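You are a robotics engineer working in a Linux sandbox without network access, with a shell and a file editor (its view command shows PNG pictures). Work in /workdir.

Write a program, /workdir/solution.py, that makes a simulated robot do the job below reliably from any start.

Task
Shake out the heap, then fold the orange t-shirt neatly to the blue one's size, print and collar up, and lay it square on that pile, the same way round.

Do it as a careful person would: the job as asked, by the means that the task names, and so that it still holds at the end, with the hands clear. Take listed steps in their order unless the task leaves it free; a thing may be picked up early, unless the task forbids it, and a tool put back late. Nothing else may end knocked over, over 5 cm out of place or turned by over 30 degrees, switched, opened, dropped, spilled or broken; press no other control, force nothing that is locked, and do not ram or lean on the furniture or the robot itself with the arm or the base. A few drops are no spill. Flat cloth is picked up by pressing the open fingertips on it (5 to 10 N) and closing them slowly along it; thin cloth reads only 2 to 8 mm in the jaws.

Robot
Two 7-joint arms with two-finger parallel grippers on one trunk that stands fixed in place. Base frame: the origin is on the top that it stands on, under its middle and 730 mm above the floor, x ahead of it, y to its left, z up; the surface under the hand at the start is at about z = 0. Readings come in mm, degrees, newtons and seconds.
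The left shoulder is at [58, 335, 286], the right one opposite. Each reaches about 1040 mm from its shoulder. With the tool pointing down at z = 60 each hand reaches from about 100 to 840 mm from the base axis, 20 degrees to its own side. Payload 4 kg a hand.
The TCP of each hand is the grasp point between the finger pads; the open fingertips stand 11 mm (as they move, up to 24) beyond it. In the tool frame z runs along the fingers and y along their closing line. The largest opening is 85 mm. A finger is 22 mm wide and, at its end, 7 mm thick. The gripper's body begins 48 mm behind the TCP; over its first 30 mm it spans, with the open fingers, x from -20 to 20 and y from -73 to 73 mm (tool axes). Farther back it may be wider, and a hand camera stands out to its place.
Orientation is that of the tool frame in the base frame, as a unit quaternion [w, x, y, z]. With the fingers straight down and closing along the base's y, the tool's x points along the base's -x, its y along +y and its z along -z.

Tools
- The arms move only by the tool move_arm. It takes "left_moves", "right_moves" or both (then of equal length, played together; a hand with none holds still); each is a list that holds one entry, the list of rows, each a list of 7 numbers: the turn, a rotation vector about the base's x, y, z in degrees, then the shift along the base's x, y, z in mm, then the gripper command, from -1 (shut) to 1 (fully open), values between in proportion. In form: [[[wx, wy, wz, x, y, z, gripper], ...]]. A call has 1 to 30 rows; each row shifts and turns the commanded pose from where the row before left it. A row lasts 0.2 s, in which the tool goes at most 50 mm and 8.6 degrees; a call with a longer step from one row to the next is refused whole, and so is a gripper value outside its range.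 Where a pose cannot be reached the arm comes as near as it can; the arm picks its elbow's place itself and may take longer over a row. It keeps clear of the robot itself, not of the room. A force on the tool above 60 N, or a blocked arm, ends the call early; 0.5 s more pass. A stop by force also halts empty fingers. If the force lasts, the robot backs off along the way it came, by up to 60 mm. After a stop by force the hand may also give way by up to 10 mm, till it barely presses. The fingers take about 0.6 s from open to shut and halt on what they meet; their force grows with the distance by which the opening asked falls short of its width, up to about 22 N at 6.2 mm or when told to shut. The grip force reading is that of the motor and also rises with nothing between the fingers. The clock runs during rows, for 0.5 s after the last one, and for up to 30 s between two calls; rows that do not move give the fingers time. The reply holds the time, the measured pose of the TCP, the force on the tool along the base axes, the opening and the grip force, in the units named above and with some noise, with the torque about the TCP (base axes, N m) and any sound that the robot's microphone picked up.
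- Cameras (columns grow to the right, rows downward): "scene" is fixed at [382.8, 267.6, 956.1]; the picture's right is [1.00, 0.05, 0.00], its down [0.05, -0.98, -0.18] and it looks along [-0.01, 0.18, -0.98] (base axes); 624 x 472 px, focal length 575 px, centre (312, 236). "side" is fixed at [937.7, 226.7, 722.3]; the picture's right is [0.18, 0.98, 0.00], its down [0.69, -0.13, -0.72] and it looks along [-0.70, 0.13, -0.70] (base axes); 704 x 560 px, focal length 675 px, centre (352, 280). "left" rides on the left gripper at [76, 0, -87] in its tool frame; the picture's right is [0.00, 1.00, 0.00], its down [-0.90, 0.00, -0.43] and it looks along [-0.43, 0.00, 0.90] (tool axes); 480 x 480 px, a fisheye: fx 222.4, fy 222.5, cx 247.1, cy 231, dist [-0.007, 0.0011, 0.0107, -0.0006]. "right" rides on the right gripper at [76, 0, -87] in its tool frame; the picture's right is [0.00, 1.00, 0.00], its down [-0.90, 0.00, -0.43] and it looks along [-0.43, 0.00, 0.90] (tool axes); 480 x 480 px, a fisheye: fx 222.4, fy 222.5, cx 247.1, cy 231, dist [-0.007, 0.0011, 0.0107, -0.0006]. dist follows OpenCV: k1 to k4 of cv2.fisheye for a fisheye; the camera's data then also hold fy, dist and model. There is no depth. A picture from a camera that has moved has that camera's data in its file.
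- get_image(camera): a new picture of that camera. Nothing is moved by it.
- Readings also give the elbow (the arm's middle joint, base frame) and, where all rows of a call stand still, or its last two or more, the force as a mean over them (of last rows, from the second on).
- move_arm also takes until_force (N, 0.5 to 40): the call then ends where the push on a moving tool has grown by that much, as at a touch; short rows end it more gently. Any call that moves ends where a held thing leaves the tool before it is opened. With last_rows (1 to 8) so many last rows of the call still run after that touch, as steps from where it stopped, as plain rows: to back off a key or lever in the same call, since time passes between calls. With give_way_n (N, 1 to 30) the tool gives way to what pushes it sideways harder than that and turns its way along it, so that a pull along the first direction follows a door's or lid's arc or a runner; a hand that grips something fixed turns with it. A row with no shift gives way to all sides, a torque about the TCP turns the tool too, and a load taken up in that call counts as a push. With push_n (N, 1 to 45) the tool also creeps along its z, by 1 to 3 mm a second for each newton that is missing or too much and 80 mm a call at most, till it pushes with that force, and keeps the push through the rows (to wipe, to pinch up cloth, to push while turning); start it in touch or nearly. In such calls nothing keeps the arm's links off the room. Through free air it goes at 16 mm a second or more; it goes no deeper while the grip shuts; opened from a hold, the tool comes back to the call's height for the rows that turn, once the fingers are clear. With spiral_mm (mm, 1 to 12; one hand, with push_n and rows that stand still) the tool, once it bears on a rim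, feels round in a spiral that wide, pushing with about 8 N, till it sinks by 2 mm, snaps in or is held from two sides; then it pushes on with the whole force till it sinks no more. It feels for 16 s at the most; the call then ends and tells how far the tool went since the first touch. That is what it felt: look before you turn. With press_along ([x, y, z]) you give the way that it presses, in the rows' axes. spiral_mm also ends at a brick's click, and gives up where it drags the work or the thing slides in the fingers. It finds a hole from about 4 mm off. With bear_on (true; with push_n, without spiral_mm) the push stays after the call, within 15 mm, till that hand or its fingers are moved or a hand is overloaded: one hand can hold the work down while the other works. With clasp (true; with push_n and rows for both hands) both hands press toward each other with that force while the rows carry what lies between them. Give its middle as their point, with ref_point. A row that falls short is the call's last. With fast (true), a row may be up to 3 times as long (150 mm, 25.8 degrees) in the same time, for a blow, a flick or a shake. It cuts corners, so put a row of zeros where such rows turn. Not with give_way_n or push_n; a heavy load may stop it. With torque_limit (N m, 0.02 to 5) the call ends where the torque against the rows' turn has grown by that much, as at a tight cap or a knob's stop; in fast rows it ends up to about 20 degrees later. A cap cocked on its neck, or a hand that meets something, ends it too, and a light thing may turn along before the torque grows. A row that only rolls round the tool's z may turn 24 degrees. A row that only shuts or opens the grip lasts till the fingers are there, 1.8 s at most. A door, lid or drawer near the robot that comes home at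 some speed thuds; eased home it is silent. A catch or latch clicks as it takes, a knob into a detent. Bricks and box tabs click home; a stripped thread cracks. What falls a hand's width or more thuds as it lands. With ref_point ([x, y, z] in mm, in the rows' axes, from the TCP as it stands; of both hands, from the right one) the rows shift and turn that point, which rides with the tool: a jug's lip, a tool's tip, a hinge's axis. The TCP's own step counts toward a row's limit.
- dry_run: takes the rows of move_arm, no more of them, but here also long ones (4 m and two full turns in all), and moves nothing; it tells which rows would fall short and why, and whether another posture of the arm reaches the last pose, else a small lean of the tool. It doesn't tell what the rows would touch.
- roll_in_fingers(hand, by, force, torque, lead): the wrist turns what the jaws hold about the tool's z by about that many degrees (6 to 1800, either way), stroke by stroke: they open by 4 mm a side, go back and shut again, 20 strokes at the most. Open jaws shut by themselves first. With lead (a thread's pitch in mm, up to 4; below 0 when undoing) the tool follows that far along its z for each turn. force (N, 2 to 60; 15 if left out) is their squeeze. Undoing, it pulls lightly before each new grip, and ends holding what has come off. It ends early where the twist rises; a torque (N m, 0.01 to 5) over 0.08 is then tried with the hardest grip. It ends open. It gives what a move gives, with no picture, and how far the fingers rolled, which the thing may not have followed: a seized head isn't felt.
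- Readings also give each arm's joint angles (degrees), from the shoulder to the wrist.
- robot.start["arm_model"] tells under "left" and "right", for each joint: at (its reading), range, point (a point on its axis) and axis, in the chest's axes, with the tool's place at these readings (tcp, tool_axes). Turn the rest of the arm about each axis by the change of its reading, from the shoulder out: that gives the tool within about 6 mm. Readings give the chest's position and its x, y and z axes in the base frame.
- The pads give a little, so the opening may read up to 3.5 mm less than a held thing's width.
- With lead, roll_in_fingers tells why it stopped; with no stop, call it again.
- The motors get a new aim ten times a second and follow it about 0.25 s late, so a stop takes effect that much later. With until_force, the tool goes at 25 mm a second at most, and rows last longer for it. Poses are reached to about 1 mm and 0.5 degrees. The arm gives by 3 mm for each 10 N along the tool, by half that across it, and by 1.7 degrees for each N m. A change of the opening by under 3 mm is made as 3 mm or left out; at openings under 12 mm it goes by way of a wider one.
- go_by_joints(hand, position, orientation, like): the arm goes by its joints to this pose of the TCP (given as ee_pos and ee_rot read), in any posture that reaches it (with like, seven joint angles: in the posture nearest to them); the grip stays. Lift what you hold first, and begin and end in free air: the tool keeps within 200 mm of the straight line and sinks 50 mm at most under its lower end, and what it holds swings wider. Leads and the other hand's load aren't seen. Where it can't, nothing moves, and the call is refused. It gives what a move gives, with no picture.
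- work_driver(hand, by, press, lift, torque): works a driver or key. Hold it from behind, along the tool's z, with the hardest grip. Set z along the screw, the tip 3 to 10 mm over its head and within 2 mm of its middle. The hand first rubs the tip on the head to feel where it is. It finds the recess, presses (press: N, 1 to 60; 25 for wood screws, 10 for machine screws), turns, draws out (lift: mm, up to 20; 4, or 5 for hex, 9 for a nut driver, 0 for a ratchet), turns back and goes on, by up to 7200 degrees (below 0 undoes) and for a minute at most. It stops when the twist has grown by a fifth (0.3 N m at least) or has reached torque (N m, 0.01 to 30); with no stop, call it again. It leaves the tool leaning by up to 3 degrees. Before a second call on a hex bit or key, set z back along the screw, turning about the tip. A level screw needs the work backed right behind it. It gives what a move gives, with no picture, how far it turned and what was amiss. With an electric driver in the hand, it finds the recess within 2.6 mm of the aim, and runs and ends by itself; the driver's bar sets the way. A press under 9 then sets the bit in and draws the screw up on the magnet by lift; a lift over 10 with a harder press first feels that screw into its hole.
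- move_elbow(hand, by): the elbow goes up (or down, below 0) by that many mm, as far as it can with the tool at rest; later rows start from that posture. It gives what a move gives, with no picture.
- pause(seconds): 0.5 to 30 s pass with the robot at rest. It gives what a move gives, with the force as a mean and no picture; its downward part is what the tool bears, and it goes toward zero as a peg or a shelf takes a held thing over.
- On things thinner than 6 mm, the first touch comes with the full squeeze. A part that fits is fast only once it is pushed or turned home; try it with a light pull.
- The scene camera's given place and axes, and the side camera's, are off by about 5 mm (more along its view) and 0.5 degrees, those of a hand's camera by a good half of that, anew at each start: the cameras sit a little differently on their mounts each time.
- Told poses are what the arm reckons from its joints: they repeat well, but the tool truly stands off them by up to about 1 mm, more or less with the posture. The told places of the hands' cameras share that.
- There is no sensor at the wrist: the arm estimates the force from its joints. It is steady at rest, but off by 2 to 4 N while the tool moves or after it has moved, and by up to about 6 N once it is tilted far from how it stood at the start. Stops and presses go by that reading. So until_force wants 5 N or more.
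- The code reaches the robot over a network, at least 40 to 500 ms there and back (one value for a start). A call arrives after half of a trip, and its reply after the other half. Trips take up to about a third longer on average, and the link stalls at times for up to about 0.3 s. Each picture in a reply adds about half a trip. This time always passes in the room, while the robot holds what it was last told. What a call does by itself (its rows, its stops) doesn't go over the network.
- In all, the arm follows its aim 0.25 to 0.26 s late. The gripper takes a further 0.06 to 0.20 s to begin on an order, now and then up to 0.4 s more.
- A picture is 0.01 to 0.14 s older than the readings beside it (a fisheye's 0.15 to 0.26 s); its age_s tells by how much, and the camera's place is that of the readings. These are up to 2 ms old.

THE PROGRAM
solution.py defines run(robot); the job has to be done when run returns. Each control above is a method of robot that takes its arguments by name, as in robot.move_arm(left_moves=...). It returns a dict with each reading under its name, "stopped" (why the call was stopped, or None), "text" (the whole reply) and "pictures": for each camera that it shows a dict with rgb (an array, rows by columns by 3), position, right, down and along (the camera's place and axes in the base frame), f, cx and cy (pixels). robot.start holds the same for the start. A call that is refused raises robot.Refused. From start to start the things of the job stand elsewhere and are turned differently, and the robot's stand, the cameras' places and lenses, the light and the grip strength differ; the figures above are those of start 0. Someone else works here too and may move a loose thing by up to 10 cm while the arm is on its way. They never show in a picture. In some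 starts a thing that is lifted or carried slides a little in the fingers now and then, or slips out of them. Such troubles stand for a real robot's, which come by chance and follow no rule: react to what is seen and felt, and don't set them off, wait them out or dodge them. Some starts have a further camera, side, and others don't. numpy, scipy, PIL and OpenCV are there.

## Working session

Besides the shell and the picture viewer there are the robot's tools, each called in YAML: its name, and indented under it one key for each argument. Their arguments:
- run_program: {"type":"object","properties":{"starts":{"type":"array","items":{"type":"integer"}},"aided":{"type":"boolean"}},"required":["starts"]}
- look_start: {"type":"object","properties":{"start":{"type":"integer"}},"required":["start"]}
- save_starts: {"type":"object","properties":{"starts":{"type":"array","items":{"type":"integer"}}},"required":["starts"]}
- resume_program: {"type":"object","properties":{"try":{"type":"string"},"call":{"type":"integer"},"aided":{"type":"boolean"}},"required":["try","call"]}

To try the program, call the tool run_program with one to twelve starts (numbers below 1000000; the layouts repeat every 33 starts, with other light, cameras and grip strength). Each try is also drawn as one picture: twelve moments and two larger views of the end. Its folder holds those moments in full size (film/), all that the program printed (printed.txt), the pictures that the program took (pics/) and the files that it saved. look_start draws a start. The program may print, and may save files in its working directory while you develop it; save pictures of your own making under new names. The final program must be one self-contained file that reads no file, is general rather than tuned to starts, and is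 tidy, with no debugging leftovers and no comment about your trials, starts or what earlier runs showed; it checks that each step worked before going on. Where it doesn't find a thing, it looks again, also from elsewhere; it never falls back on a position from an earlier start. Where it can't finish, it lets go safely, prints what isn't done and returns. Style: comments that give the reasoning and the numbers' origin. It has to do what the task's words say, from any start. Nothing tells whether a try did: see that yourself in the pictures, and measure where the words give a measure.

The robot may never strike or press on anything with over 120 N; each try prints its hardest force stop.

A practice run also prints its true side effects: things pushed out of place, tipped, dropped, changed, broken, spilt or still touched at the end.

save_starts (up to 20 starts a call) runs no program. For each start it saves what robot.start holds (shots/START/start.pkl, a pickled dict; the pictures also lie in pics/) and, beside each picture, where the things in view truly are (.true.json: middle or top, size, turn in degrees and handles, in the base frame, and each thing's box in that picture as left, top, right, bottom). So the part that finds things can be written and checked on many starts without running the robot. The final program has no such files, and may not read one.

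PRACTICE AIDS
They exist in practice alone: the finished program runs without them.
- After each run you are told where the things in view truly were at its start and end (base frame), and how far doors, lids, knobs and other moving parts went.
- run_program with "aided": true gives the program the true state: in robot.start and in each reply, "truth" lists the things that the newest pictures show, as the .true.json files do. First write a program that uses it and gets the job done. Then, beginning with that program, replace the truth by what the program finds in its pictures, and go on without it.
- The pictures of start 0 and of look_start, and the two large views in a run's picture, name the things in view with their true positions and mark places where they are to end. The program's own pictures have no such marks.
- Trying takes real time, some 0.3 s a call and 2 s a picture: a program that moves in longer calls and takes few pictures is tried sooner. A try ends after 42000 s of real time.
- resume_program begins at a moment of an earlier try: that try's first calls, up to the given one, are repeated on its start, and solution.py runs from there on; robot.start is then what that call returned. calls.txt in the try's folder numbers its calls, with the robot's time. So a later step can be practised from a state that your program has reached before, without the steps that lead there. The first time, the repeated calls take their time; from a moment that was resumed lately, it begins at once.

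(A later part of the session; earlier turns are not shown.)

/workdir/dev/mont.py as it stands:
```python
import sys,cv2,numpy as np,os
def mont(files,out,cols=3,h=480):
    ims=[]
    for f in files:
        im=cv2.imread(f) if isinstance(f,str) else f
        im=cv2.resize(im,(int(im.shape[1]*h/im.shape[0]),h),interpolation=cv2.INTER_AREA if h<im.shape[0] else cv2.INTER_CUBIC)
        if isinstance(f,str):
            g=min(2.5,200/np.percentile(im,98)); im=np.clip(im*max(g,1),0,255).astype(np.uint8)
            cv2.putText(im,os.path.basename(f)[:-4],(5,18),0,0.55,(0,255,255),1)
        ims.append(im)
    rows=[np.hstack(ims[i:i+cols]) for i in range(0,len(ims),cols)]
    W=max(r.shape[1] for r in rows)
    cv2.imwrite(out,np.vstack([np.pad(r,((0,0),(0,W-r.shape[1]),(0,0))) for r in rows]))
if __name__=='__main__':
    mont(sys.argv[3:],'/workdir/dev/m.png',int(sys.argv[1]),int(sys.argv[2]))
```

```bash
cd /workdir; cat src/a_geometry.py src/b_vision.py
```

```text
"""Shake out a t-shirt, fold it to the size of the folded ones and lay it on their pile.

The shirt is only ever gripped while it lies on the table, and each step is
chosen from what the two hand cameras see there:

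  heap             lift it by a tip, shake it and trail it out: its far end is a corner
  two far corners  stretch it between the hands, shake it, lay it down: the hem lies open
  hem              take both its corners and lay the shirt flat, print down
  flat shirt       fold both sides in, then the hem up
  packet           take it by the fold and lay it on the pile, which turns the print up

Lengths are in mm, angles in degrees and forces in N, all in the base frame.
"""
import contextlib
import itertools

import cv2
import numpy as np
from scipy import ndimage
from scipy.spatial import cKDTree
from scipy.spatial.transform import Rotation
from scipy.stats import siegelslopes

HANDS = ("left", "right")


class Setback(Exception):
    """A step did not work; the hands let go and the job goes on from what is seen."""


class NoRoom(Setback):
    """The arms have no safe way to make a step; nothing has moved."""


class Stuck(Exception):
    """The job cannot be finished."""


# ---------------------------------------------------------------- plane geometry

def length(v):
    return np.linalg.norm(v, axis=-1)


def unit(v):
    return v / (length(v)[..., None] + 1e-9)


def dot(a, b):
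    return np.sum(a * b, axis=-1)


def bearing(v):
    return np.degrees(np.arctan2(v[..., 1], v[..., 0]))


def toward(angle):
    return np.stack([np.cos(np.radians(angle)), np.sin(np.radians(angle))], -1)


def right_of(v):
    return np.stack([v[..., 1], -v[..., 0]], -1)


def wrap(angle, period=360):
    return (angle + period / 2) % period - period / 2


def placed(points, origin, axis):
    """Points given as (across, along) in a frame at origin whose 'along' is axis."""
    points = np.asarray(points, float)
    return origin + points[..., :1] * right_of(axis) + points[..., 1:] * axis


def local(points, origin, axis):
    """The inverse of placed()."""
    return np.stack([dot(points - origin, right_of(axis)), dot(points - origin, axis)], -1)


def resampled(polygon, step):
    """Evenly spaced points along a closed polygon."""
    ring = np.vstack([polygon, polygon[:1]]).astype(float)
    way = np.r_[0, np.cumsum(length(np.diff(ring, axis=0)))]
    at = np.arange(0, way[-1], step)
    return np.column_stack([np.interp(at, way, ring[:, k]) for k in (0, 1)])


def covering(polygon, step=50):
    """Points on and in a polygon."""
    polygon = np.asarray(polygon, np.float32)
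    grid = itertools.product(*(np.arange(low, high, step, dtype=float) for low, high in zip(polygon.min(0), polygon.max(0))))
    return np.vstack([polygon, resampled(polygon, step), *(p for p in grid if cv2.pointPolygonTest(polygon, p, False) > 0)])


def excess(value, limit, scale):
    """A cost that is zero up to the limit and 1 at one scale beyond it."""
    return (np.maximum(value - limit, 0) / scale) ** 2


# ---------------------------------------------------------------- maps of the table

# Maps cover what the arms reach, in cells of about one hand camera pixel.
CELL = 2.0
MAP_CORNER = np.array([-200.0, -950.0])
MAP_XY = MAP_CORNER + CELL * np.stack(np.meshgrid(np.arange(620), np.arange(950)), -1)


def lookup(grid, points):
    cells = np.rint((points - MAP_CORNER) / CELL).astype(int)
    return grid[cells[..., 1].clip(0, grid.shape[0] - 1), cells[..., 0].clip(0, grid.shape[1] - 1)]


def filled(polygon):
    mask = np.zeros(MAP_XY.shape[:2], np.uint8)
    cv2.fillPoly(mask, [np.rint((polygon - MAP_CORNER) / CELL).astype(np.int32)], 1)
    return mask > 0


def depth_inside(mask):
    """Distance from the mask's border, negative outside it."""
    inner, outer = (cv2.distanceTransform(m.astype(np.uint8), cv2.DIST_L2, 5) for m in (mask, ~mask))
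    return CELL * np.clip(np.where(mask, inner - 0.5, 0.5 - outer), -1000, 1000)


def disc(diameter):
    cells = int(diameter / CELL) | 1
    return cv2.getStructuringElement(cv2.MORPH_ELLIPSE, (cells, cells))


def opened(mask, diameter):
    return cv2.morphologyEx(mask.astype(np.uint8), cv2.MORPH_OPEN, disc(diameter)) > 0


def closed(mask, diameter):
    return cv2.morphologyEx(mask.astype(np.uint8), cv2.MORPH_CLOSE, disc(diameter)) > 0


def area(mask):
    return mask.sum() * CELL ** 2


def main_patch(mask, within):
    """The connected patch that covers most of 'within', with its holes filled."""
    labels, _ = ndimage.label(mask)
    counts = np.bincount(labels[within & mask], minlength=1)
    if not counts.any():
        return np.zeros_like(mask)
    return ndimage.binary_fill_holes(labels == counts.argmax())


def outline(mask):
    rings, _ = cv2.findContours(mask.astype(np.uint8), cv2.RETR_EXTERNAL, cv2.CHAIN_APPROX_NONE)
    return MAP_CORNER + CELL * max(rings, key=cv2.contourArea)[:, 0]


def hull(points):
    return cv2.convexHull(points.astype(np.float32))[:, 0].astype(float)


# ---------------------------------------------------------------- seeing

class View:
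    """A hand camera's picture, sorted by colour and laid onto level planes."""

    def __init__(self, picture, obstacles=()):
        self.camera, self.pixels = picture, {}
        rgb = cv2.GaussianBlur(np.asarray(picture["rgb"], np.float32), (0, 0), 0.8) + 3
        # Colour ratios don't change with shade; taken against the wood's, nor with the light.
        red = np.log(rgb[..., 0] / rgb[..., 1])
        warm = np.log(rgb[..., 0] / rgb[..., 2])
        rows, columns = np.indices(red.shape)
        # The lens's circle, without the part that shows the hand's own fingers.
        clear = np.hypot(columns - picture["cx"], rows - picture["cy"]) < 1.06 * picture["f"]
        clear &= rows - picture["cy"] < np.where(np.abs(columns - picture["cx"]) < 125, 15, 60)
        clear = clear.astype(np.uint8)
        for *centre, radius in obstacles:
            rim, ahead = self.project(centre + radius * unit(np.array(list(itertools.product((-1, 0, 1), repeat=3)))))
            if ahead.any():
                cv2.fillConvexPoly(clear, np.rint(hull(rim)).astype(np.int32), 0)
        woody = (clear > 0) & (red > 0.12) & (red < 0.46) & (warm - red > 0.24)
        wood_red, wood_warm = (np.median(red[woody]), np.median(warm[woody])) if woody.sum() > 2000 else (0.28, 0.75)
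        red, warm = red - wood_red, warm - wood_warm
        # Against the wood the shirt is 0.35 redder, the floor 0.5 and the blue shirt 1.2 colder.
        # In blue light the ironing board's cover is over twice as bright, the floor about as bright.
        pale = np.log(rgb[..., 2] / np.median(rgb[woody if woody.any() else ~woody, 2])) - 0.5
        self.layers = {"clear": clear - 0.5, "pale": pale, "orange": red - 0.17, "blue": -0.68 - warm,
                       "wood": np.minimum(0.11 - np.abs(red - 0.02), 0.24 - np.abs(warm))}

    def project(self, points):
        """Pixels of points in the fisheye picture, and whether they lie in its field."""
        camera = self.camera
        ray = points - np.asarray(camera["position"])
        x, y, z = (ray @ np.asarray(camera[axis]) for axis in ("right", "down", "along"))
        off_axis = np.hypot(x, y) + 1e-9
        angle = np.arctan2(off_axis, z)
        scale = angle * np.polyval([*camera["dist"][::-1], 1], np.minimum(angle, 1.3) ** 2) / off_axis
        return np.stack([camera["cx"] + camera["f"] * scale * x, camera["cy"] + camera["fy"] * scale * y], -1), angle < 1.3

    def laid(self, z, *images):
        if z not in self.pixels:
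            self.pixels[z] = self.project(np.dstack([MAP_XY, np.full(MAP_XY.shape[:2], z)]))[0].astype(np.float32)
        return [cv2.remap(image.astype(np.float32), self.pixels[z], None, cv2.INTER_LINEAR, borderValue=-1)
                for image in images]

    def shows(self, colour, z):
        """Maps of where the plane at height z has that colour, and of where it is seen at all."""
        score, clear = self.laid(z, self.layers[colour], self.layers["clear"])
        return (score > 0) & (clear > 0), clear > 0


def agreed(views, colour, z, within):
    """The patch of that colour at height z on which the views agree.

    Their borders are averaged where they differ by no more than the cameras'
    mounting error (4 mm each). A larger difference is the parallax of something
    higher, and there the innermost border is the true one.
    """
    depths = []
    for view in views:
        mask, seen = view.shows(colour, z)
        patch = closed(main_patch(closed(opened(mask, 6), 10), within), 26)
        patch = ndimage.binary_fill_holes(patch)
        depth = np.where(patch, depth_inside(patch | ~seen), depth_inside(patch))
        depths.append(np.ma.array(depth, mask=~(seen | patch)))
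    depths = np.ma.stack(depths)
    return main_patch(np.minimum(depths.mean(0), depths.min(0) + 4).filled(-1) > 0, within)


def print_on(views, colour, z, patch):
    """The print is what lacks the cloth's colour well inside its outline."""
    inner = depth_inside(patch) > 14
    return max((inner & seen & ~mask for mask, seen in (view.shows(colour, z) for view in views)), key=area)


def seen_whole(views, z, patch):
    seen = np.any([view.shows("clear", z)[1] for view in views], 0)
    return (lookup(depth_inside(seen), outline(patch)) > 5).mean() > 0.95


class Box:
    """The rectangle of a folded shirt; its axis points from the fold to the collar."""

    def __init__(self, mask, collar_way):
        self.mask = mask
        rim = outline(mask)
        sides = toward(cv2.minAreaRect(rim.astype(np.float32))[2] + np.arange(0, 360, 90))
        self.axis = sides[np.argmax(sides @ collar_way)]
        self.centre = MAP_XY[mask].mean(0)
        # The two long sides give the direction better than the rounded corners do.
        for _ in range(3):
            s, t = local(rim, self.centre, self.axis).T
            middle = np.abs(t) < 0.32 * np.ptp(t)
            (slope_a, left), (slope_b, right) = (siegelslopes(s[middle & side], t[middle & side]) for side in (s < 0, s > 0))
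            fold = np.median(t[(t < 0) & (np.abs(s) < 0.4 * (right - left))])
            collar = np.percentile(t, 97)
            self.centre = placed([(left + right) / 2, (fold + collar) / 2], self.centre, self.axis)
            self.axis = unit(placed([(slope_a + slope_b) / 2, 1], 0, self.axis))
        self.size = np.array([right - left, collar - fold]) + CELL
        self.sticks_out = (np.abs(local(rim, self.centre, self.axis)) - self.size / 2).max()
        self.fullness = area(mask) / self.size.prod()

    def point(self, across, along):
        """A point in shares of the size, from -0.5 to 0.5."""
        return placed(self.size * (across, along), self.centre, self.axis)

    def section(self, along):
        """The middle and the width of the cloth at that share of the length."""
        s, t = local(MAP_XY[self.mask], self.point(0, along), self.axis).T
        left, right = np.percentile(s[np.abs(t) < 12], (0.5, 99.5))
        return placed(((left + right) / 2, 0), self.point(0, along), self.axis), right - left + CELL

    def shape(self):
        return self.size * [(-.5, -.5), (.5, -.5), (.5, .5), (-.5, .5)]

    def corners(self):
        return placed(self.shape(), self.centre, self.axis)


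# The pile is two folded shirts of 21 mm each.
PILE_TOP = 42.0


def find_folded(views, colour, z, mask):
    """A folded shirt that shows its print, which lies in the half away from the collar."""
    if area(mask) < 150 ** 2 or not seen_whole(views, z, mask):
        return None
    marks = print_on(views, colour, z, mask)
    if not 500 < area(marks) < 12000:  # the whole print covers about 6000 mm2
        return None
    box = Box(mask, unit(MAP_XY[mask].mean(0) - MAP_XY[marks].mean(0)))
    centred = abs(local(MAP_XY[marks].mean(0), box.centre, box.axis)[0]) < 22
    return box if centred and 0.85 < box.fullness < 1.1 else None


# Half the outline of the shirt lying flat, as (across, along) from the middle of its hem,
# measured in the hand cameras' pictures.
HEM_CORNER, ARMPIT, CUFF_LOW, CUFF_TOP = (158, 0), (158, 250), (205, 250), (246, 330)
SHOULDER, COLLAR_END, NAPE = (155, 386), (50, 433), (0, 424)
HALF_SHIRT = np.array([HEM_CORNER, ARMPIT, CUFF_LOW, CUFF_TOP, SHOULDER, COLLAR_END], float)
SHIRT = np.vstack([HALF_SHIRT, [NAPE], HALF_SHIRT[::-1] * (-1, 1)])
SHIRT_RIM = resampled(SHIRT, 8)
ON_BODY = np.abs(SHIRT_RIM[:, 0]) <= ARMPIT[0]
SHIRT_LENGTH = COLLAR_END[1]


def matched(origin, axis, tree, weights=1.0, rounds=15):
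    """Move the shirt's outline rigidly onto the nearest points of a seen outline."""
    for reach in np.geomspace(40, 8, rounds):
        distance, nearest = tree.query(placed(SHIRT_RIM, origin, axis))
        trust = weights / (1 + (distance / reach) ** 2)
        model_mean, seen_mean = (np.average(p, 0, trust) for p in (SHIRT_RIM, tree.data[nearest]))
        model, seen = SHIRT_RIM - model_mean, tree.data[nearest] - seen_mean
        axis = unit(trust @ (model[:, 1:] * seen - model[:, :1] * right_of(seen)))
        origin = seen_mean - placed(model_mean, 0, axis)
    return origin, axis


class Cloth:
    """What is seen of the orange shirt."""

    def __init__(self, views, mask, z):
        self.mask = mask
        self.rim = resampled(outline(mask), 3)
        self.tree = cKDTree(self.rim)
        self.depth = depth_inside(mask)
        self.centre = MAP_XY[mask].mean(0)
        self.print_up = area(print_on(views, "orange", z, mask)) > 300
        middle = SHIRT_RIM.mean(0)
        fits = [matched(self.centre - placed(middle, 0, axis), axis, self.tree) for axis in toward(np.arange(0, 360, 30))]
        shapes = [filled(placed(SHIRT, *fit)) for fit in fits]
        overlaps = [(shape & mask).sum() / (shape | mask).sum() for shape in shapes]
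        self.overlap = max(overlaps)
        self.origin, self.axis = matched(*fits[np.argmax(overlaps)], self.tree, ON_BODY)

    def flat(self):
        """The body lies open. A cuff may be turned over, as long as it stays outside the side fold."""
        missing = -lookup(self.depth, placed(SHIRT_RIM[ON_BODY], self.origin, self.axis))
        across = local(self.rim, self.origin, self.axis)[:, 0]
        return (self.overlap > 0.85 and missing.max() < 22 and missing.mean() < 8
                and min(across.max(), -across.min()) > ARMPIT[0] + 20)

    def tips(self):
        """Corners of the outline, their outward directions and the share of cloth round them."""
        corners = cv2.approxPolyDP(hull(self.rim).astype(np.float32), 6, True)[:, 0].astype(float)
        cells = MAP_XY[self.mask]
        near = [cells[length(cells - corner) < 45] for corner in corners]
        outward = unit(corners - [part.mean(0) for part in near])
        bluntness = np.array([len(part) for part in near]) * CELL ** 2 / (np.pi * 45 ** 2)
        return corners, outward, bluntness

    def hems(self):
        """Straight edges of the hem's length between two square corners, as (corners, inward)."""
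        if self.flat():
            return [(placed([HEM_CORNER, np.negative(HEM_CORNER)], self.origin, self.axis), self.axis)]
        corners, _, _ = self.tips()
        found = []
        for a, b in itertools.permutations(corners, 2):
            half, middle, inward = length(b - a) / 2, (a + b) / 2, -right_of(unit(b - a))
            if not (0.83 < half / HEM_CORNER[0] < 1.03 and lookup(self.depth, middle + 40 * inward) > 15
                    and ((self.rim - middle) @ inward).max() > ARMPIT[1]):
                continue
            edge = [(s, 0) for s in np.linspace(-half, half, 12)]
            sides = [(s, t) for s in (-half, half) for t in (15, 30, 45, 60, 75, 90)]
            error = np.sqrt(np.mean(lookup(self.depth, placed(edge + sides, middle, inward)) ** 2))
            if error < 17:
                found.append((error, np.array([a, b]), inward))
        return [hem[1:] for hem in sorted(found, key=lambda hem: hem[0])]
```

```bash
cd /workdir; cat src/d_scene.py; cat dev/tail.py dev/exp.py dev/variants.py; cat dev/lg.sh; ls runs runs/012* | head -60
```

```text
# ---------------------------------------------------------------- knowing the table

# From this height a hand camera takes in the whole flat shirt, at 2 mm a pixel.
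EYE_HEIGHT = 490.0
# The middle of what both arms reach, then places round it to look at for what is missing.
MIDDLE = np.array([380.0, 0.0])
ELSEWHERE = np.array([MIDDLE, (400, 400), (450, -350), (650, 0), (200, 0)])
CLOTH_EDGE = 4.0  # the height of the shirt's outline where it lies on the table
# The ironing board's top is 131 mm above the table's; what stands on it begins 115 mm in and is 281 high.
BOARD_TOP, IRON_INSET, IRON_TOP = 131.0, 115.0, 281.0


class Scene:
    """What the hand cameras have shown so far of the table and the pile."""

    def __init__(self, robot, arms):
        self.robot, self.arms = robot, arms
        self.votes, self.pale_votes = np.zeros((2, *MAP_XY.shape[:2]), int)
        self.table = self.blue = np.zeros(MAP_XY.shape[:2], bool)
        self.edge = self.things = self.lane = self.air = self.pile = None

    def photograph(self, hands):
        bodies = [np.c_[self.arms.body(hand), BALL_RADII + 10] for hand in (0, 1)]
        views = []
        for hand in hands:
            picture = self.robot.get_image(camera=HANDS[hand])["pictures"][HANDS[hand]]
            views.append(View(picture, np.vstack([bodies[1 - hand], bodies[hand][:2], FIXED_BALLS])))
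        bare = False
        for view in views:
            wood, seen = view.shows("wood", 0)
            self.votes += 2 * wood.astype(int) - (seen & ~view.shows("orange", 0)[0])
            bare = bare | wood
            pale, seen = view.shows("pale", BOARD_TOP)
            self.pale_votes += 3 * pale.astype(int) - seen
        # The table top is convex, so the hull of its wood also spans what lies on it.
        wood = main_patch(opened(self.votes > 0, 24), length(MAP_XY - MIDDLE) < 400)
        if wood.any():
            self.table = filled(hull(outline(wood)))
        blue = agreed(views, "blue", PILE_TOP - 6, self.table)  # its round edge is widest under the top
        self.blue = opened(self.table & (blue | self.blue & ~bare), 40)
        self.pile = find_folded(views, "blue", PILE_TOP - 6, filled(hull(outline(blue)))) if blue.any() else None
        if self.pile:
            self.pile.size += 12  # the last 6 mm of that edge are too dark to show their colour
        self.map_obstacles()
        return views

    def map_obstacles(self):
        """The ironing board stands right at that edge of the table beyond which it is pale."""
        board = np.full(MAP_XY.shape[:2], 999.0)
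        if self.table.any():
            corners = cv2.approxPolyDP(hull(outline(self.table)).astype(np.float32), 8, True)[:, 0]
            for a, b in zip(corners, np.roll(corners, -1, 0)):
                out = right_of(unit(b - a))
                beyond = filled(np.array([a + 30 * out, b + 30 * out, b + 130 * out, a + 130 * out]))
                if length(b - a) > 300 and self.pale_votes[beyond].sum() > 0:
                    board = np.minimum(board, (a - MAP_XY) @ out)
        # The margins are the maps' error; under the blue shirt the green one sticks out by up to 10 mm.
        self.arms.obstacles = [(board - 6, BOARD_TOP + 10), (board + IRON_INSET - 20, IRON_TOP + 10),
                               (-depth_inside(self.blue) - 8, PILE_TOP - 6)]
        columns = np.min([length(MAP_XY - ball[XY]) - ball[3] for ball in FIXED_BALLS if ball[Z] < 50], 0)
        self.air = np.minimum(board, columns + 20)
        # Cloth may lap over the table's edge or the pile a little, but never over the robot's columns.
        self.edge, self.things = depth_inside(self.table), np.minimum(3 * (columns - 10), -depth_inside(self.blue))
        # Sliding cloth pushes what it meets, but is stiff enough to stand out over the edge.
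        self.lane = np.minimum(self.edge + 60, self.things)

    def look(self, target, hands=(0, 1)):
        """Photograph a place from as nearly above it as the arms allow."""
        offsets = np.vstack([[0, 0], *(radius * toward(np.arange(0, 360, 30)) for radius in (150, 280))])
        lean = -unit(offsets) * np.degrees(np.arctan(length(offsets) / EYE_HEIGHT))[:, None]
        stands, slants = [q[None] for q in self.arms.aim], [np.zeros(1)] * 2
        for hand in hands:
            q = pose(target + offsets, EYE_HEIGHT, azimuth(hand, target + offsets), lean, JAWS)
            q[:, XYZ] += orientation(q).apply([-76, 0, 87 + TIP])  # from the camera to the fingertips
            stands[hand], slants[hand] = q, (length(offsets) / 280) ** 2
        plan, _ = self.arms.easiest(both(0, stands[0][:, None, None], stands[1][None, :, None]), np.add.outer(*slants))
        self.arms.follow(self.arms.approach(plan), TRAVEL, fast=True)
        for hand in hands:
            if not self.arms.reading["stopped"]:
                self.arms.settle(hand, plan[hand, -1])
        return self.photograph(hands)

    def survey(self):
        """Map the table round the robot; returns roughly where the orange shirt lies."""
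        views = self.photograph((0, 1))
        views += self.look(MIDDLE)
        masks = [agreed([view], "orange", CLOTH_EDGE, self.table) for view in views]
        mask = max(masks, key=area)
        return MAP_XY[mask].mean(0) if mask.any() else MIDDLE

    def find_orange(self, near, z):
        """Views that show the whole orange shirt, and its patch."""
        for target in [near, *ELSEWHERE]:
            for _ in range(2):
                views = self.look(target)
                mask = agreed(views, "orange", z, self.table)
                if area(mask) < 80 ** 2:
                    break
                if seen_whole(views, z, mask):
                    return views, mask
                target = MAP_XY[mask].mean(0)
        raise Stuck("the orange t-shirt is nowhere to be seen on the table")

    def find_cloth(self, near):
        return Cloth(*self.find_orange(near, CLOTH_EDGE), CLOTH_EDGE)

    def find_pile(self):
        for target in [MIDDLE, *ELSEWHERE]:
            self.look(0.8 * MAP_XY[self.blue].mean(0) + 0.2 * target if self.blue.any() else target)
            if self.pile:
                return self.pile
        raise Stuck("the folded blue t-shirt is nowhere to be seen")

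    def crowding(self, points, margin=20):
        """A cost for points [..., point, xy] that come close to the table's edge or to a thing on it."""
        lack = np.maximum(margin - lookup(self.edge, points), np.maximum(margin, -10) - lookup(self.things, points))
        return excess(lack, 0, 8).max(-1)

    def room_along(self, shape, routes):
        """The least room round a shape that slides along routes [route, step, (x, y, bearing)]."""
        shares = np.linspace(0, 1, 13)[:, None, None, None]
        stands = (routes[:, :-1] + shares * np.diff(routes, axis=1))[..., None, :]
        return lookup(self.lane, placed(shape, stands[..., XY], toward(stands[..., 2]))).min((0, 2, 3))

    def least_room(self, shape, start):
        """The room that a sliding shape has to keep, unless it has less to begin with."""
        return min(22, lookup(self.lane, placed(shape, start[XY], toward(start[2]))).min() - 5)

    def routes(self, shape, start, goals, costs):
        """Free routes on which a shape slides from start to one of the goals, each (x, y, bearing), and their costs.

        A route may also end at its corner, since one hand can't always go the whole way.
        """
        least = self.least_room(shape, start)
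        best = np.argsort(costs + 1e6 * (self.room_along(shape, track(goals, goals)) <= least))[:12]
        goals, costs = np.tile(goals[best], (2, 1)), np.tile(costs[best], 2)
        goals[:, 2] = start[2] + (goals[:, 2] - start[2]) % 360 - np.repeat((0, 360), len(best))
        detours = np.vstack([[0, 0], *(radius * toward(np.arange(0, 360, 45)) for radius in (60, 130, 220))])
        corners = np.array([start + (goals - start) * (along, along, turned) + [*detour, 0]
                            for detour, along, turned in itertools.product(detours, (0, 0.5), (0, 0.5, 1))])
        routes = track(start, corners, goals).reshape(-1, 3, 3)
        legs = length(np.diff(routes, axis=1) / (100, 100, 30))
        room = self.room_along(shape, routes)
        costs = np.tile(costs, len(corners)) + legs.sum(1) + excess(50 - room, 0, 10)
        free = np.flatnonzero(room > least)
        if not len(free):
            raise NoRoom("there is no free way to slide the shirt")
        best = free[costs[free].argsort()[:300]]
        return np.concatenate([routes[best], routes[best][:, [0, 1, 1]]]), np.r_[costs[best], costs[best] + 8 + legs[best, 1]]

    def snagging(self, left, right):
        """A cost for cloth that hangs between points [..., step, xy] and comes near the board or a column."""
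        points = left[..., None, :] + (right - left)[..., None, :] * np.linspace(0, 1, 9)[:, None]
        return excess(25 - lookup(self.air, points), 0, 12).max((-1, -2))

    def sites(self, shape, count, margin=20):
        """The roomiest places for a shape near the arms' middle, as origins and axes."""
        grid = MIDDLE + np.array(list(itertools.product(range(-240, 241, 15), range(-360, 361, 15))))
        found = []
        for axis in toward(np.arange(0, 360, 15)):
            origins = grid - placed(np.mean(shape, 0), 0, axis)
            cost = self.crowding(placed(shape, origins[:, None], axis), margin) + (length(grid - MIDDLE) / 200) ** 2
            for _ in range(count):
                best = cost.argmin()
                found.append([*origins[best], *axis, cost[best]])
                cost[length(grid - grid[best]) < 40] = np.inf
        found = np.array(found)
        found = found[found[:, 4] <= max(found[:, 4].min() + 30, np.sort(found[:, 4])[len(found) // 4])]
        return found[:, :2], found[:, 2:4]

    def good_sites(self, shape, margin, cost_at, origins, axes):
        """Origins and axes for a shape round those where cost_at(origins, axes) is least, and how crowded they are.

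        Room is scarce, so the best of a coarse set of sites are shifted and turned a little, again and again.
        """
        nudges = np.array([(0, 0, 0), *np.eye(3), *-np.eye(3), *itertools.product((-0.7, 0.7), repeat=3)])
        for step in (36, 20, 10, None):
            crowding = self.crowding(placed(shape, origins[:, None], axes[:, None]), margin)
            if step is None:
                return origins, axes, crowding
            cost, best = cost_at(origins, axes) + crowding, []
            for _ in range(6):  # the best, but not all alike
                best.append(cost.argmin())
                cost[length(origins - origins[best[-1]]) + 3 * angle_between(axes, axes[best[-1]]) < 2 * step] = np.inf
            origins = (origins[best, None] + step * nudges[:, XY]).reshape(-1, 2)
            axes = toward((bearing(axes[best, None]) + step / 4 * nudges[:, 2]).ravel())

    def best_site(self, shape, margin, plans_at):
        """The best plan that lays out a shape, and its axis; plans_at gives plans [choice, site] and extra costs."""
        def cost_at(origins, axes):
            plans, extra = plans_at(origins, axes)
            cost = self.arms.rated(plans)[1]
            return (cost + extra + 100 * excess(cost, MOST_STRAIN - 2, 1)).min(0)

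        origins, axes, crowding = self.good_sites(shape, margin, cost_at, *self.sites(shape, 8, margin))
        plans, extra = plans_at(origins, axes)
        plan, (_, site) = self.arms.easiest(plans, extra + crowding)
        return plan, axes[site]




# ======================= development only =======================
import os, sys, time, pickle, traceback
class Halt(BaseException): pass
def say(*a):
    with open('log.txt','a') as f: print(*a,file=f)
def ints(x): return str(np.rint(np.asarray(x,float)).astype(int).tolist()).replace(' ','')
class Spy:
    def __init__(s,r,cap):
        s.r=r;s.Refused=r.Refused;s.t0=time.time();s.cap=cap;s.n=0;s.T=s.B=None;s.t=0
        s.start=r.start if 'left_ee_pos' in r.start else r.pause(seconds=0.5)
    def note(s,tag,r):
        s.n+=1
        for t in r.get('truth') or []:
            if 'orange' in t['name']:s.T=t
            if 'blue t' in t['name']:s.B=t
        if 'time' not in r:return r
        s.t=r['time'];st=[f.name for f in traceback.extract_stack() if f.name not in('note','follow','must_follow','move_arm','w')]
        say(s.n,'.'.join(st[-2:]),tag,'t',r['time'],'real %.0f'%(time.time()-s.t0),*['| %s z%.1f F%s w%s'%(ints(r[h+'_ee_pos'][:2]),r[h+'_ee_pos'][2],ints(r[h+'_ft_force']),r[h+'_opening']) for h in HANDS],(r['stopped'] or '')[:110])
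        say('    #q',*[ints(r[h+'_joint angles']) for h in HANDS])
        for l in r['text'].split('\n'):
            if l and not l.startswith(('time','left_','right_','chest','left joints','right joints','stopped')): say('    !',l[:220])
        if s.T: say('    #T',ints(s.T['own_corners']),ints(s.T['neck']),{k:v for k,v in s.T.items() if k not in('own_corners','neck','name','box','corners','centre')})
        if time.time()-s.t0>s.cap: raise Halt()
        return r
    def move_arm(s,**k): return s.note('[%d]'%len(k['left_moves'][0]),s.r.move_arm(**k))
    def pause(s,**k): return s.note('',s.r.pause(**k))
    def get_image(s,**k): return s.note('',s.r.get_image(**k))
    def go_by_joints(s,**k):
        try: return s.note(k['hand']+ints(k['like']),s.r.go_by_joints(**k))
        except s.Refused as e: say('    ! refused',str(e)[:200]);raise
def hook(owner,name,after=None,before=None):
    f=getattr(owner,name)
    def w(*a,**k):
        if before: before(*a,**k)
        r=f(*a,**k)
        if after: after(r,*a,**k)
        return r
    setattr(owner,name,w)
def why(a,plans,k):
    P=a.rated(plans[k][None],True)[0][0];P=np.concatenate([a.aim[:,None],P],1);n=P.shape[1];t=np.arange(0,n-.99,1/3)
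    Q=np.stack([[np.interp(t,range(n),P[h,:,j]) for j in range(7)] for h in(0,1)]).transpose(0,2,1);B=[];o={}
    for h in(0,1):
        q=within_reach(h,Q[h]);ax,w,e=posture(h,q);b=balls(h,ax,w,e,q[:,6]);B.append(b);sp=length(w-SHOULDERS[h]);be=angle_between(w-e,ax[...,2]);hi=np.cross(ax[...,2],w-e)
        ro=q[:,3]-azimuth(h,q[:,:2]);ro+=wrap(np.degrees(np.arctan2(-dot(hi,ax[...,0]),dot(hi,ax[...,1])))-ro);pi=(q[:,2]<8)*(q[:,6]>40);le=length(q[:,LEAN])
        for nm,v in dict(far=excess(sp,FARTHEST+3,5),near=excess(-sp,3-NEAREST,8),bend=excess(be,MOST_BEND+1,3),straight=excess(-be,-22,14),roll=excess(abs(ro),145,8),lean=excess(le,0,35)+excess(le*pi,20,6),uneven=excess(abs(dot(q[:,LEAN]-Q[h][:,LEAN],ax[:,XY,1]))*pi,0,1.5),
            fixed=excess(-gap(b[:,LOWER],BALL_RADII[LOWER],FIXED_BALLS[:,XYZ],FIXED_BALLS[:,3]),-40,9),own=excess(-gap(b[:,HAND],BALL_RADII[HAND],b[:,UPPER],BALL_RADII[UPPER]),-30,11),obst=excess(-clearance(b,a.obstacles),-8,2.3)).items():o['LR'[h]+nm]=v
    o['arms']=excess(-gap(B[0],BALL_RADII,B[1],BALL_RADII),-70,15)
    say('   why',*['%s %.0f@%.1f'%(k,v.max(),t[v.argmax()]-1) for k,v in o.items() if v.max()>1.5])
_run=run
def run(robot):
    G=globals();n=int(os.getcwd().split('start')[-1].split('_')[0]) if 'start' in os.getcwd() else 0
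    v=VARIANTS.get(n,{});G.update(v);say('variant',v);spy=Spy(robot,CAP);e=Arms.easiest
    def easy(a,plans,extra=0.):
        who=[f.name for f in traceback.extract_stack() if f.name not in('easy','best_site','make_fold','w','slide','tow')][-1];c=a.rated(plans,True)[1] if who!='look' or MOCK else 0
        try:r=e(a,plans,extra)
        except NoRoom: say('plan',who,'- NO%.0f'%np.min(c));why(a,plans,np.unravel_index(c.argmin(),c.shape)) if MOCK else 0;raise
        if who!='look' or MOCK: say('plan',who,ints(r[1]),'%.0f/%.0f'%(c[r[1]],(c+extra)[r[1]]))
        if MOCK and c[r[1]]>4: why(a,plans,r[1])
        return r
    Arms.easiest=easy;MOCK='mock' in os.getcwd()
    def shot(views,sc,*a,**k):
        pickle.dump(dict(views=[(v.camera,v.layers['clear']>0) for v in views],T=spy.T,B=spy.B,table=np.packbits(sc.table),t=spy.t),open('look_%03d.pkl'%spy.n,'wb'))
        if sc.pile and spy.B: say('pile',spy.n,ints(sc.pile.size),'off',ints(local(sc.pile.centre,np.array(spy.B['centre'][:2]),toward(spy.B['yaw']+90))),'%.1f'%wrap(bearing(sc.pile.axis)-spy.B['yaw']-90))
    hook(Scene,'photograph',shot)
    def room(j,cloth,plans,*a):
        c=j.arms.rated(plans)[1];k=np.unravel_index(c.argmin(),c.shape);say('room: strain %.0f cramped %.0f key %.0f'%(c[k],j.cramped(plans)[k],j.arms.rated(plans[...,KEY_STEPS,:])[1].min()));why(j.arms,plans,k)
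    hook(Job,'make_room',before=room)
    hook(Cloth,'__init__',lambda r,c,*a:say('cloth',spy.n,'overlap %.3f'%c.overlap,'flat',c.flat(),'up',c.print_up,ints(c.origin),ints(bearing(c.axis)),'hems',len(c.hems())))
    hook(Box,'__init__',lambda r,b,*a:sys._getframe(3).f_code.co_name!='photograph' and say('box',spy.n,ints(b.centre),ints(bearing(b.axis)),ints(b.size),'out %.0f full %.2f'%(b.sticks_out,b.fullness)))
    hook(Setback,'__init__',lambda r,s,*a:say('SETBACK',*a))
    hook(Job,'misfit',lambda r,j,b:say('RESULT misfit %.0f off'%r,ints(local(b.centre,j.pile.centre,j.pile.axis)),'turn %.0f'%wrap(bearing(b.axis)-bearing(j.pile.axis)),ints(b.size),'out %.0f full %.2f'%(b.sticks_out,b.fullness)))
    def snap(*a,**k):
        for c in('side','scene'):
            try: spy.get_image(camera=c)
            except robot.Refused: pass
    if SNAP:
        late=lambda *a,**k:any(f.name in('stack',) for f in traceback.extract_stack()) and snap()
        hook(Job,'carry',late);hook(Job,'pinch',late);hook(Job,'release',late);hook(Job,'fold',snap)
    try:_run(spy)
    except Halt: say('HALT')
    except Exception: say(traceback.format_exc())
    say('END t',spy.t,spy.T,spy.B)


# ======================= experiments (development only) =======================
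LENIENT=False
_fp=Job.find_packet
_fo=Scene.find_orange
def find_orange(self,*a):
    self.last=_fo(self,*a);return self.last
Scene.find_orange=find_orange
def fp(self,ground=0.):
    try: return _fp(self,ground)
    except Setback:
        v,m=self.scene.last
        if not LENIENT or not ground: raise
        return Box(m,self.pile.axis)
Job.find_packet=fp
_mf=Job.misfit
def mf(self,p):
    r=_mf(self,p);say('MISFIT %.0f'%r);return min(r,22) if LENIENT else r
Job.misfit=mf
LENIENT=True;CAP=11000;SNAP=True
def _v(a,sp,sl,st,ps): return dict(ARC=a,SPREAD=sp,SLANT=sl,STRETCH=st,PILE_SLANT=ps)
VARIANTS={198:_v(125,4,.15,4,.3),199:_v(70,9,.15,9,.15),201:_v(45,4,.3,9,.15),202:_v(70,4,.3,4,.3),203:_v(45,9,.15,4,.15),204:_v(70,9,.3,9,.3),
207:_v(125,9,.15,9,0),213:_v(70,4,.15,4,.15),214:_v(45,4,.15,9,.3),225:_v(70,9,0,9,0),226:_v(45,9,.3,4,.3),220:_v(125,9,.3,9,.15)}
# lg.sh run start from to
awk -v a=$3 -v b=$4 '/^[0-9]+ /{n=$1} n>=a&&n<=b' /workdir/runs/$1_start$2/log.txt | grep -v "${5:-#}\|stops so far\|^plan look\|^pile" | sed 's/ real [0-9]*//; s/ cpu.*//; s/the force on the tool//' | cut -c1-170
runs:
003_start5
004_start14
004_start18
004_start21
004_start5
005_start14
005_start16
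005_start18
005_start21
005_start38
005_start42
005_start47
005_start49
005_start5
005_start51
005_start54
005_start9
006_start66
006_start68
006_start69
006_start77
006_start80
006_start83
006_start88
006_start89
006_start91
006_start92
006_start95
006_start97
007_start100
007_start102
007_start107
007_start108
007_start110
007_start113
007_start115
007_start116
007_start117
007_start118
007_start120
007_start122
008_start11
008_start14
008_start16
008_start17
008_start19
008_start21
008_start22
008_start23
008_start26
008_start3
008_start8
008_start9
009_start0
009_start1
009_start12
009_start15
009_start2
009_start20
```

```bash
cd /workdir; for s in 198 199 201 202 203 204 207 213 214 220 225 226; do echo "== $s"; grep -h "^plan stack\|^box\|RESULT\|SETBACK\|^plan slide_packet\|^END" runs/012_start$s/log.txt | cut -c1-150 | tail -9; done; ls runs/012_start204 runs/012_start204/pics | head -80; cat dev/sn2.py
```

```text
== 198
box 112 [234,69] -152 [188,229] out 5 full 0.96
SETBACK the arms have no room for the next step
plan stack - NO17
plan slide_packet [1,0] 0/8
box 121 [424,73] -170 [188,229] out 4 full 0.96
plan stack [0,0] 3/-1
box 143 [282,473] -137 [191,231] out 6 full 0.95
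RESULT misfit 10 off [-1,-7] turn -0 [191,231] out 6 full 0.95
END t 410.8 {'name': 'orange t-shirt', 'centre': [296.0, 478.0, 55.0], 'corners': [[266.0, 340.0, 50.0], [429.0, 474.0, 59.0], [306.0, 616.0, 46.0], [
== 199
box 116 [208,342] -174 [190,217] out 7 full 0.97
SETBACK the arms have no room for the next step
plan stack - NO44
plan slide_packet [0,7] 1/129
box 125 [319,176] 154 [189,223] out 4 full 0.96
plan stack [4,2] 6/9
box 146 [289,665] -128 [198,211] out 4 full 0.96
RESULT misfit 22 off [7,-20] turn 6 [198,211] out 4 full 0.96
END t 401.0 {'name': 'orange t-shirt', 'centre': [298.0, 668.0, 56.0], 'corners': [[165.0, 651.0, 57.0], [305.0, 525.0, 55.0], [424.0, 669.0, 59.0], [
== 201
box 74 [554,200] 20 [183,224] out 4 full 0.90
SETBACK the arms have no room for the next step
plan stack - NO117
plan slide_packet [1,1] 0/16
box 84 [424,60] -177 [182,225] out 5 full 0.94
plan stack [0,0] 3/-1
box 105 [365,485] -160 [189,218] out 6 full 0.93
RESULT misfit 17 off [1,-12] turn 0 [189,218] out 6 full 0.93
END t 263.8 {'name': 'orange t-shirt', 'centre': [377.0, 480.0, 56.0], 'corners': [[298.0, 360.0, 47.0], [501.0, 434.0, 46.0], [439.0, 602.0, 56.0], [
== 202
box 230 [448,330] 55 [182,226] out 4 full 0.94
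SETBACK the arms have no room for the next step
plan stack - NO300
plan slide_packet [0,0] 0/11
box 239 [343,154] 154 [182,225] out 4 full 0.95
plan stack [0,2] 7/3
box 262 [271,586] -126 [187,216] out 6 full 0.96
RESULT misfit 22 off [-3,-20] turn 1 [187,216] out 6 full 0.96
END t 691.7 {'name': 'orange t-shirt', 'centre': [277.0, 592.0, 55.0], 'corners': [[153.0, 559.0, 59.0], [270.0, 456.0, 48.0], [410.0, 606.0, 58.0], [
== 203
box 116 [553,-144] -20 [195,214] out 4 full 0.96
SETBACK the arms have no room for the next step
plan stack - NO97
plan slide_packet [0,0] 0/13
box 126 [461,-113] -166 [195,214] out 3 full 0.96
plan stack [0,6] 6/2
box 151 [517,177] 163 [198,219] out 3 full 0.96
RESULT misfit 7 off [0,1] turn 1 [198,219] out 3 full 0.96
END t 427.7 {'name': 'orange t-shirt', 'centre': [523.0, 173.0, 55.0], 'corners': [[385.0, 125.0, 57.0], [581.0, 49.0, 56.0], [639.0, 238.0, 55.0], [4
== 204
plan stack - NO461
plan slide_packet [0,0] 0/16
box 104 [331,-119] 82 [193,226] out 4 full 0.94
plan stack [0,6] 5/1
box 125 [575,-245] 109 [179,206] out 4 full 0.91
SETBACK the shirt is not folded neatly
box 125 [575,-245] 109 [179,206] out 4 full 0.91
RESULT misfit 22 off [-33,39] turn -19 [179,206] out 4 full 0.91
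END t 346.6 {'name': 'orange t-shirt', 'centre': [567.0, -253.0, 46.0], 'corners': [[467.0, -178.0, 9.0], [517.0, -364.0, 15.0], [686.0, -316.0, 58.0]
== 207
plan stack - NO82
plan slide_packet [0,0] 0/8
box 98 [431,-76] 170 [185,237] out 5 full 0.97
plan stack [0,0] 2/-2
box 119 [629,197] 92 [217,187] out 8 full 0.99
SETBACK the shirt is not folded neatly
box 119 [628,196] -177 [185,221] out 8 full 0.99
RESULT misfit 14 off [0,-6] turn -3 [185,221] out 8 full 0.99
END t 299.7 {'name': 'orange t-shirt', 'centre': [628.0, 191.0, 55.0], 'corners': [[524.0, 281.0, 41.0], [534.0, 87.0, 51.0], [737.0, 108.0, 59.0], [7
== 213
box 155 [340,-223] -87 [184,218] out 2 full 0.97
SETBACK the arms have no room for the next step
plan stack - NO44
plan slide_packet [1,1] 0/23
box 166 [318,-5] 128 [180,216] out 5 full 0.97
plan stack [0,2] 4/0
box 186 [583,-209] 138 [183,216] out 5 full 0.97
RESULT misfit 17 off [-2,-8] turn -2 [183,216] out 5 full 0.97
END t 526.5 {'name': 'orange t-shirt', 'centre': [590.0, -213.0, 55.0], 'corners': [[578.0, -73.0, 52.0], [457.0, -198.0, 43.0], [595.0, -347.0, 71.0]
== 214
box 92 [606,-78] -31 [185,209] out 4 full 0.97
SETBACK the arms have no room for the next step
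plan stack - NO132
plan slide_packet [1,0] 0/15
box 102 [405,-47] 107 [184,211] out 4 full 0.97
plan stack [0,2] 3/-1
box 123 [595,219] 151 [190,215] out 5 full 0.97
RESULT misfit 12 off [2,-2] turn 2 [190,215] out 5 full 0.97
END t 325.3 {'name': 'orange t-shirt', 'centre': [599.0, 219.0, 55.0], 'corners': [[465.0, 191.0, 53.0], [642.0, 88.0, 47.0], [730.0, 259.0, 53.0], [5
== 220
box 90 [503,185] 37 [184,246] out 9 full 0.94
SETBACK the arms have no room for the next step
plan stack - NO92
plan slide_packet [1,0] 0/13
box 99 [449,86] 164 [181,244] out 11 full 0.95
plan stack [0,16] 4/0
box 119 [297,577] -140 [189,209] out 9 full 0.95
RESULT misfit 22 off [11,-19] turn 2 [189,209] out 9 full 0.95
END t 312.4 {'name': 'orange t-shirt', 'centre': [294.0, 574.0, 55.0], 'corners': [[283.0, 441.0, 54.0], [434.0, 580.0, 52.0], [304.0, 702.0, 48.0], [
== 225
box 143 [264,198] -174 [172,212] out 5 full 0.93
SETBACK the arms have no room for the next step
plan stack - NO53
plan slide_packet [1,0] 0/14
box 152 [437,78] -180 [170,208] out 5 full 0.95
plan stack [3,0] 6/8
box 172 [368,576] -115 [181,216] out 4 full 0.94
RESULT misfit 16 off [6,7] turn 3 [181,216] out 4 full 0.94
END t 493.2 {'name': 'orange t-shirt', 'centre': [371.0, 586.0, 56.0], 'corners': [[253.0, 521.0, 33.0], [427.0, 482.0, 47.0], [491.0, 633.0, 73.0], [
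== 226
SETBACK the arms have no room for the next step
plan stack - NO16
plan slide_packet [0,0] 0/33
box 346 [381,139] -164 [185,211] out 3 full 0.98
SETBACK the arms have no room for the next step
plan stack - NO16
plan slide_packet [0,0] 0/32
SETBACK the hands have no room to take the folded shirt
END t 1234.3 {'name': 'orange t-shirt', 'centre': [316.0, 321.0, 7.0], 'corners': [[150.0, 115.0, 2.0], [498.0, 163.0, 7.0], [499.0, 392.0, 11.0], [28
runs/012_start204:
calls.txt
film
film.png
log.txt
look_002.pkl
look_005.pkl
look_009.pkl
look_017.pkl
look_029.pkl
look_043.pkl
look_055.pkl
look_064.pkl
look_073.pkl
look_082.pkl
look_093.pkl
look_097.pkl
look_104.pkl
look_107.pkl
look_125.pkl
pics
printed.txt
solution.py

runs/012_start204/pics:
000_left.json
000_left.png
000_right.json
000_right.png
000_scene.json
000_scene.png
000_side.json
000_side.png
001_left.json
001_left.png
002_right.json
002_right.png
005_left.json
005_left.png
006_right.json
006_right.png
011_left.json
011_left.png
012_right.json
012_right.png
023_left.json
023_left.png
039_left.json
039_left.png
040_right.json
040_right.png
058_left.json
058_left.png
059_right.json
059_right.png
073_left.json
073_left.png
074_right.json
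074_right.png
084_left.json
084_left.png
085_right.json
085_right.png
095_left.json
095_left.png
096_right.json
096_right.png
105_left.json
105_left.png
106_right.json
106_right.png
114_side.json
114_side.png
115_scene.json
115_scene.png
118_left.json
118_left.png
119_right.json
119_right.png
122_left.json
# sn2.py run cols h half_mm "calls-substring" start... : fixed cameras' snapshots cropped round the true shirt
import os,sys,glob,re,cv2,json,numpy as np
from mont import mont
run,cols,h,half=sys.argv[1],*map(int,sys.argv[2:5]);idx=eval(sys.argv[5]);ims=[]
for s in sys.argv[6:]:
    at={}
    for l in open(f'../runs/{run}_start{s}/log.txt'):
        if re.match(r'\d+ ',l): n=int(l.split()[0])
        if '#T' in l: p=l.split();at[n]=np.mean(eval(p[1])+[eval(p[2])],0)
    gi=[int(l.split()[0]) for l in open(f'../runs/{run}_start{s}/calls.txt') if 'get_image' in l];al=[f for f in sorted(glob.glob(f'../runs/{run}_start{s}/pics/*.png')) if '/000_' not in f];assert len(gi)==len(al),(len(gi),len(al))
    cs=[at[max(k for k in at if k<=n+5)] for n,f in zip(gi,al) if '_side' in f or '_scene' in f]
    fs=sorted(glob.glob(f'../runs/{run}_start{s}/pics/*_s[ic]*.png'));fs=[f for f in fs if '/000_' not in f];per=2 if any('side' in f for f in fs) else 1
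    for i in idx:
      for j in range(per):
        try: f,c=fs[i*per+j],cs[i*per+j]
        except IndexError: continue
        if os.environ.get('C','s') not in f[-10:] and per==2: continue
        k=json.load(open(f[:-4]+'.json')) if os.path.exists(f[:-4]+'.json') else json.load(open(sorted(glob.glob(os.path.dirname(f)+'/*'+f[f.rindex('_'):-4]+'.json'))[0]))
        im=cv2.imread(f);r=c-k['position'];z=r@k['along'];u,v=int(k['cx']+k['f']*(r@k['right'])/z),int(k['cy']+k['f']*(r@k['down'])/z);n=int(half*k['f']/z)
        im=np.clip(im*min(2.5,max(1,210/np.percentile(im,97))),0,255).astype(np.uint8)
        im=cv2.warpAffine(im,np.array([[h/2/n,0,(n-u)*h/2/n],[0,h/2/n,(n-v)*h/2/n]]),(h,h),flags=cv2.INTER_CUBIC);cv2.putText(im,s+':'+f.split('/')[-1][:6],(3,14),0,.45,(0,255,255));ims.append(im)
mont(ims,'m.png',cols,h)
```

```bash
cd /workdir; sh dev/lg.sh 012 204 103 130 '#q'; cd dev; export OMP_NUM_THREADS=1; python sn2.py 012 4 380 330 "[1,2,3,4]" 204 202
```

```text
105 find_pile.look [4] t 311.4 | [514,-38] z394.8 F[-1,0,0] w45.2 | [502,-224] z403.8 F[-2,-1,0] w44.8 
    #T [[311,-45,6],[401,-60,11],[395,-136,9],[313,-111,6]] [350,-12,2] {'top_z': 34.0, 'lies_open': 0.29}
plan stack [0,6] 5/1
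108 pinch.touch_down [12] t 319.4 | [424,-54] z65.0 F[0,1,0] w80.4 | [272,-32] z65.3 F[-3,-1,0] w79.9 
    #T [[311,-45,6],[401,-60,11],[395,-136,9],[313,-111,6]] [350,-12,2] {'top_z': 34.0, 'lies_open': 0.29}
109 pinch.touch_down [10] t 322.3 | [424,-55] z20.6 F[0,-1,5] w81.2 | [272,-32] z18.4 F[-1,-1,2] w79.9 
    #T [[309,-44,8],[401,-61,11],[395,-136,8],[313,-111,6]] [348,-13,2] {'top_z': 34.0, 'lies_open': 0.29}
110 pinch.touch_down [1] t 323.4 | [424,-55] z20.5 F[0,-1,5] w81.2 | [272,-32] z17.9 F[-2,-1,5] w80.4 
    #T [[309,-43,8],[401,-61,11],[395,-136,8],[313,-111,6]] [348,-13,2] {'top_z': 34.0, 'lies_open': 0.29}
111 lay_on_pile.pinch [12] t 326.6 | [419,-90] z29.0 F[1,0,4] w8.8 | [266,-68] z31.1 F[-1,3,8] w8.4 
    #T [[310,-69,22],[392,-89,23],[390,-140,8],[311,-113,7]] [342,-55,6] {'top_z': 43.0, 'lies_open': 0.23}
114 lay_on_pile.carry [24] t 333.1 | [723,-242] z247.4 F[-1,-2,-1] w8.4 | [594,-354] z253.5 F[-2,2,0] w7.6 
    #T [[638,-327,244],[711,-266,238],[729,-275,174],[654,-313,173]] [660,-295,227] {'top_z': 266.0, 'lies_open': 0.12}
117 lay_on_pile.carry [17] t 338.4 | [665,-170] z86.0 F[-1,-2,0] w8.4 | [536,-282] z88.7 F[0,2,0] w7.6 
    #T [[578,-252,78],[650,-189,72],[691,-230,50],[623,-276,47]] [596,-215,67] {'top_z': 101.0, 'lies_open': 0.24}
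120 lay_on_pile.release [12] t 342.7 | [641,-105] z136.5 F[0,-1,0] w44.8 | [480,-243] z138.7 F[0,0,0] w45.6 
    #T [[504,-191,34],[604,-162,56],[631,-228,51],[550,-250,47]] [549,-167,9] {'top_z': 78.0, 'lies_open': 0.27}
123 find_orange.look [6] t 346.6 | [564,-85] z392.8 F[0,-2,0] w44.8 | [550,-265] z403.8 F[-1,1,2] w45.6 
    #T [[504,-191,34],[604,-162,56],[631,-228,51],[550,-250,47]] [549,-167,9] {'top_z': 78.0, 'lies_open': 0.27}
box 125 [575,-245] 109 [179,206] out 4 full 0.91
SETBACK the shirt is not folded neatly
box 125 [575,-245] 109 [179,206] out 4 full 0.91
MISFIT 85
RESULT misfit 22 off [-33,39] turn -19 [179,206] out 4 full 0.91
END t 346.6 {'name': 'orange t-shirt', 'centre': [567.0, -253.0, 46.0], 'corners': [[467.0, -178.0, 9.0], [517.0, -364.0, 15.0], [686.0, -316.0, 58.0], [615.0, -130.0, 49
```

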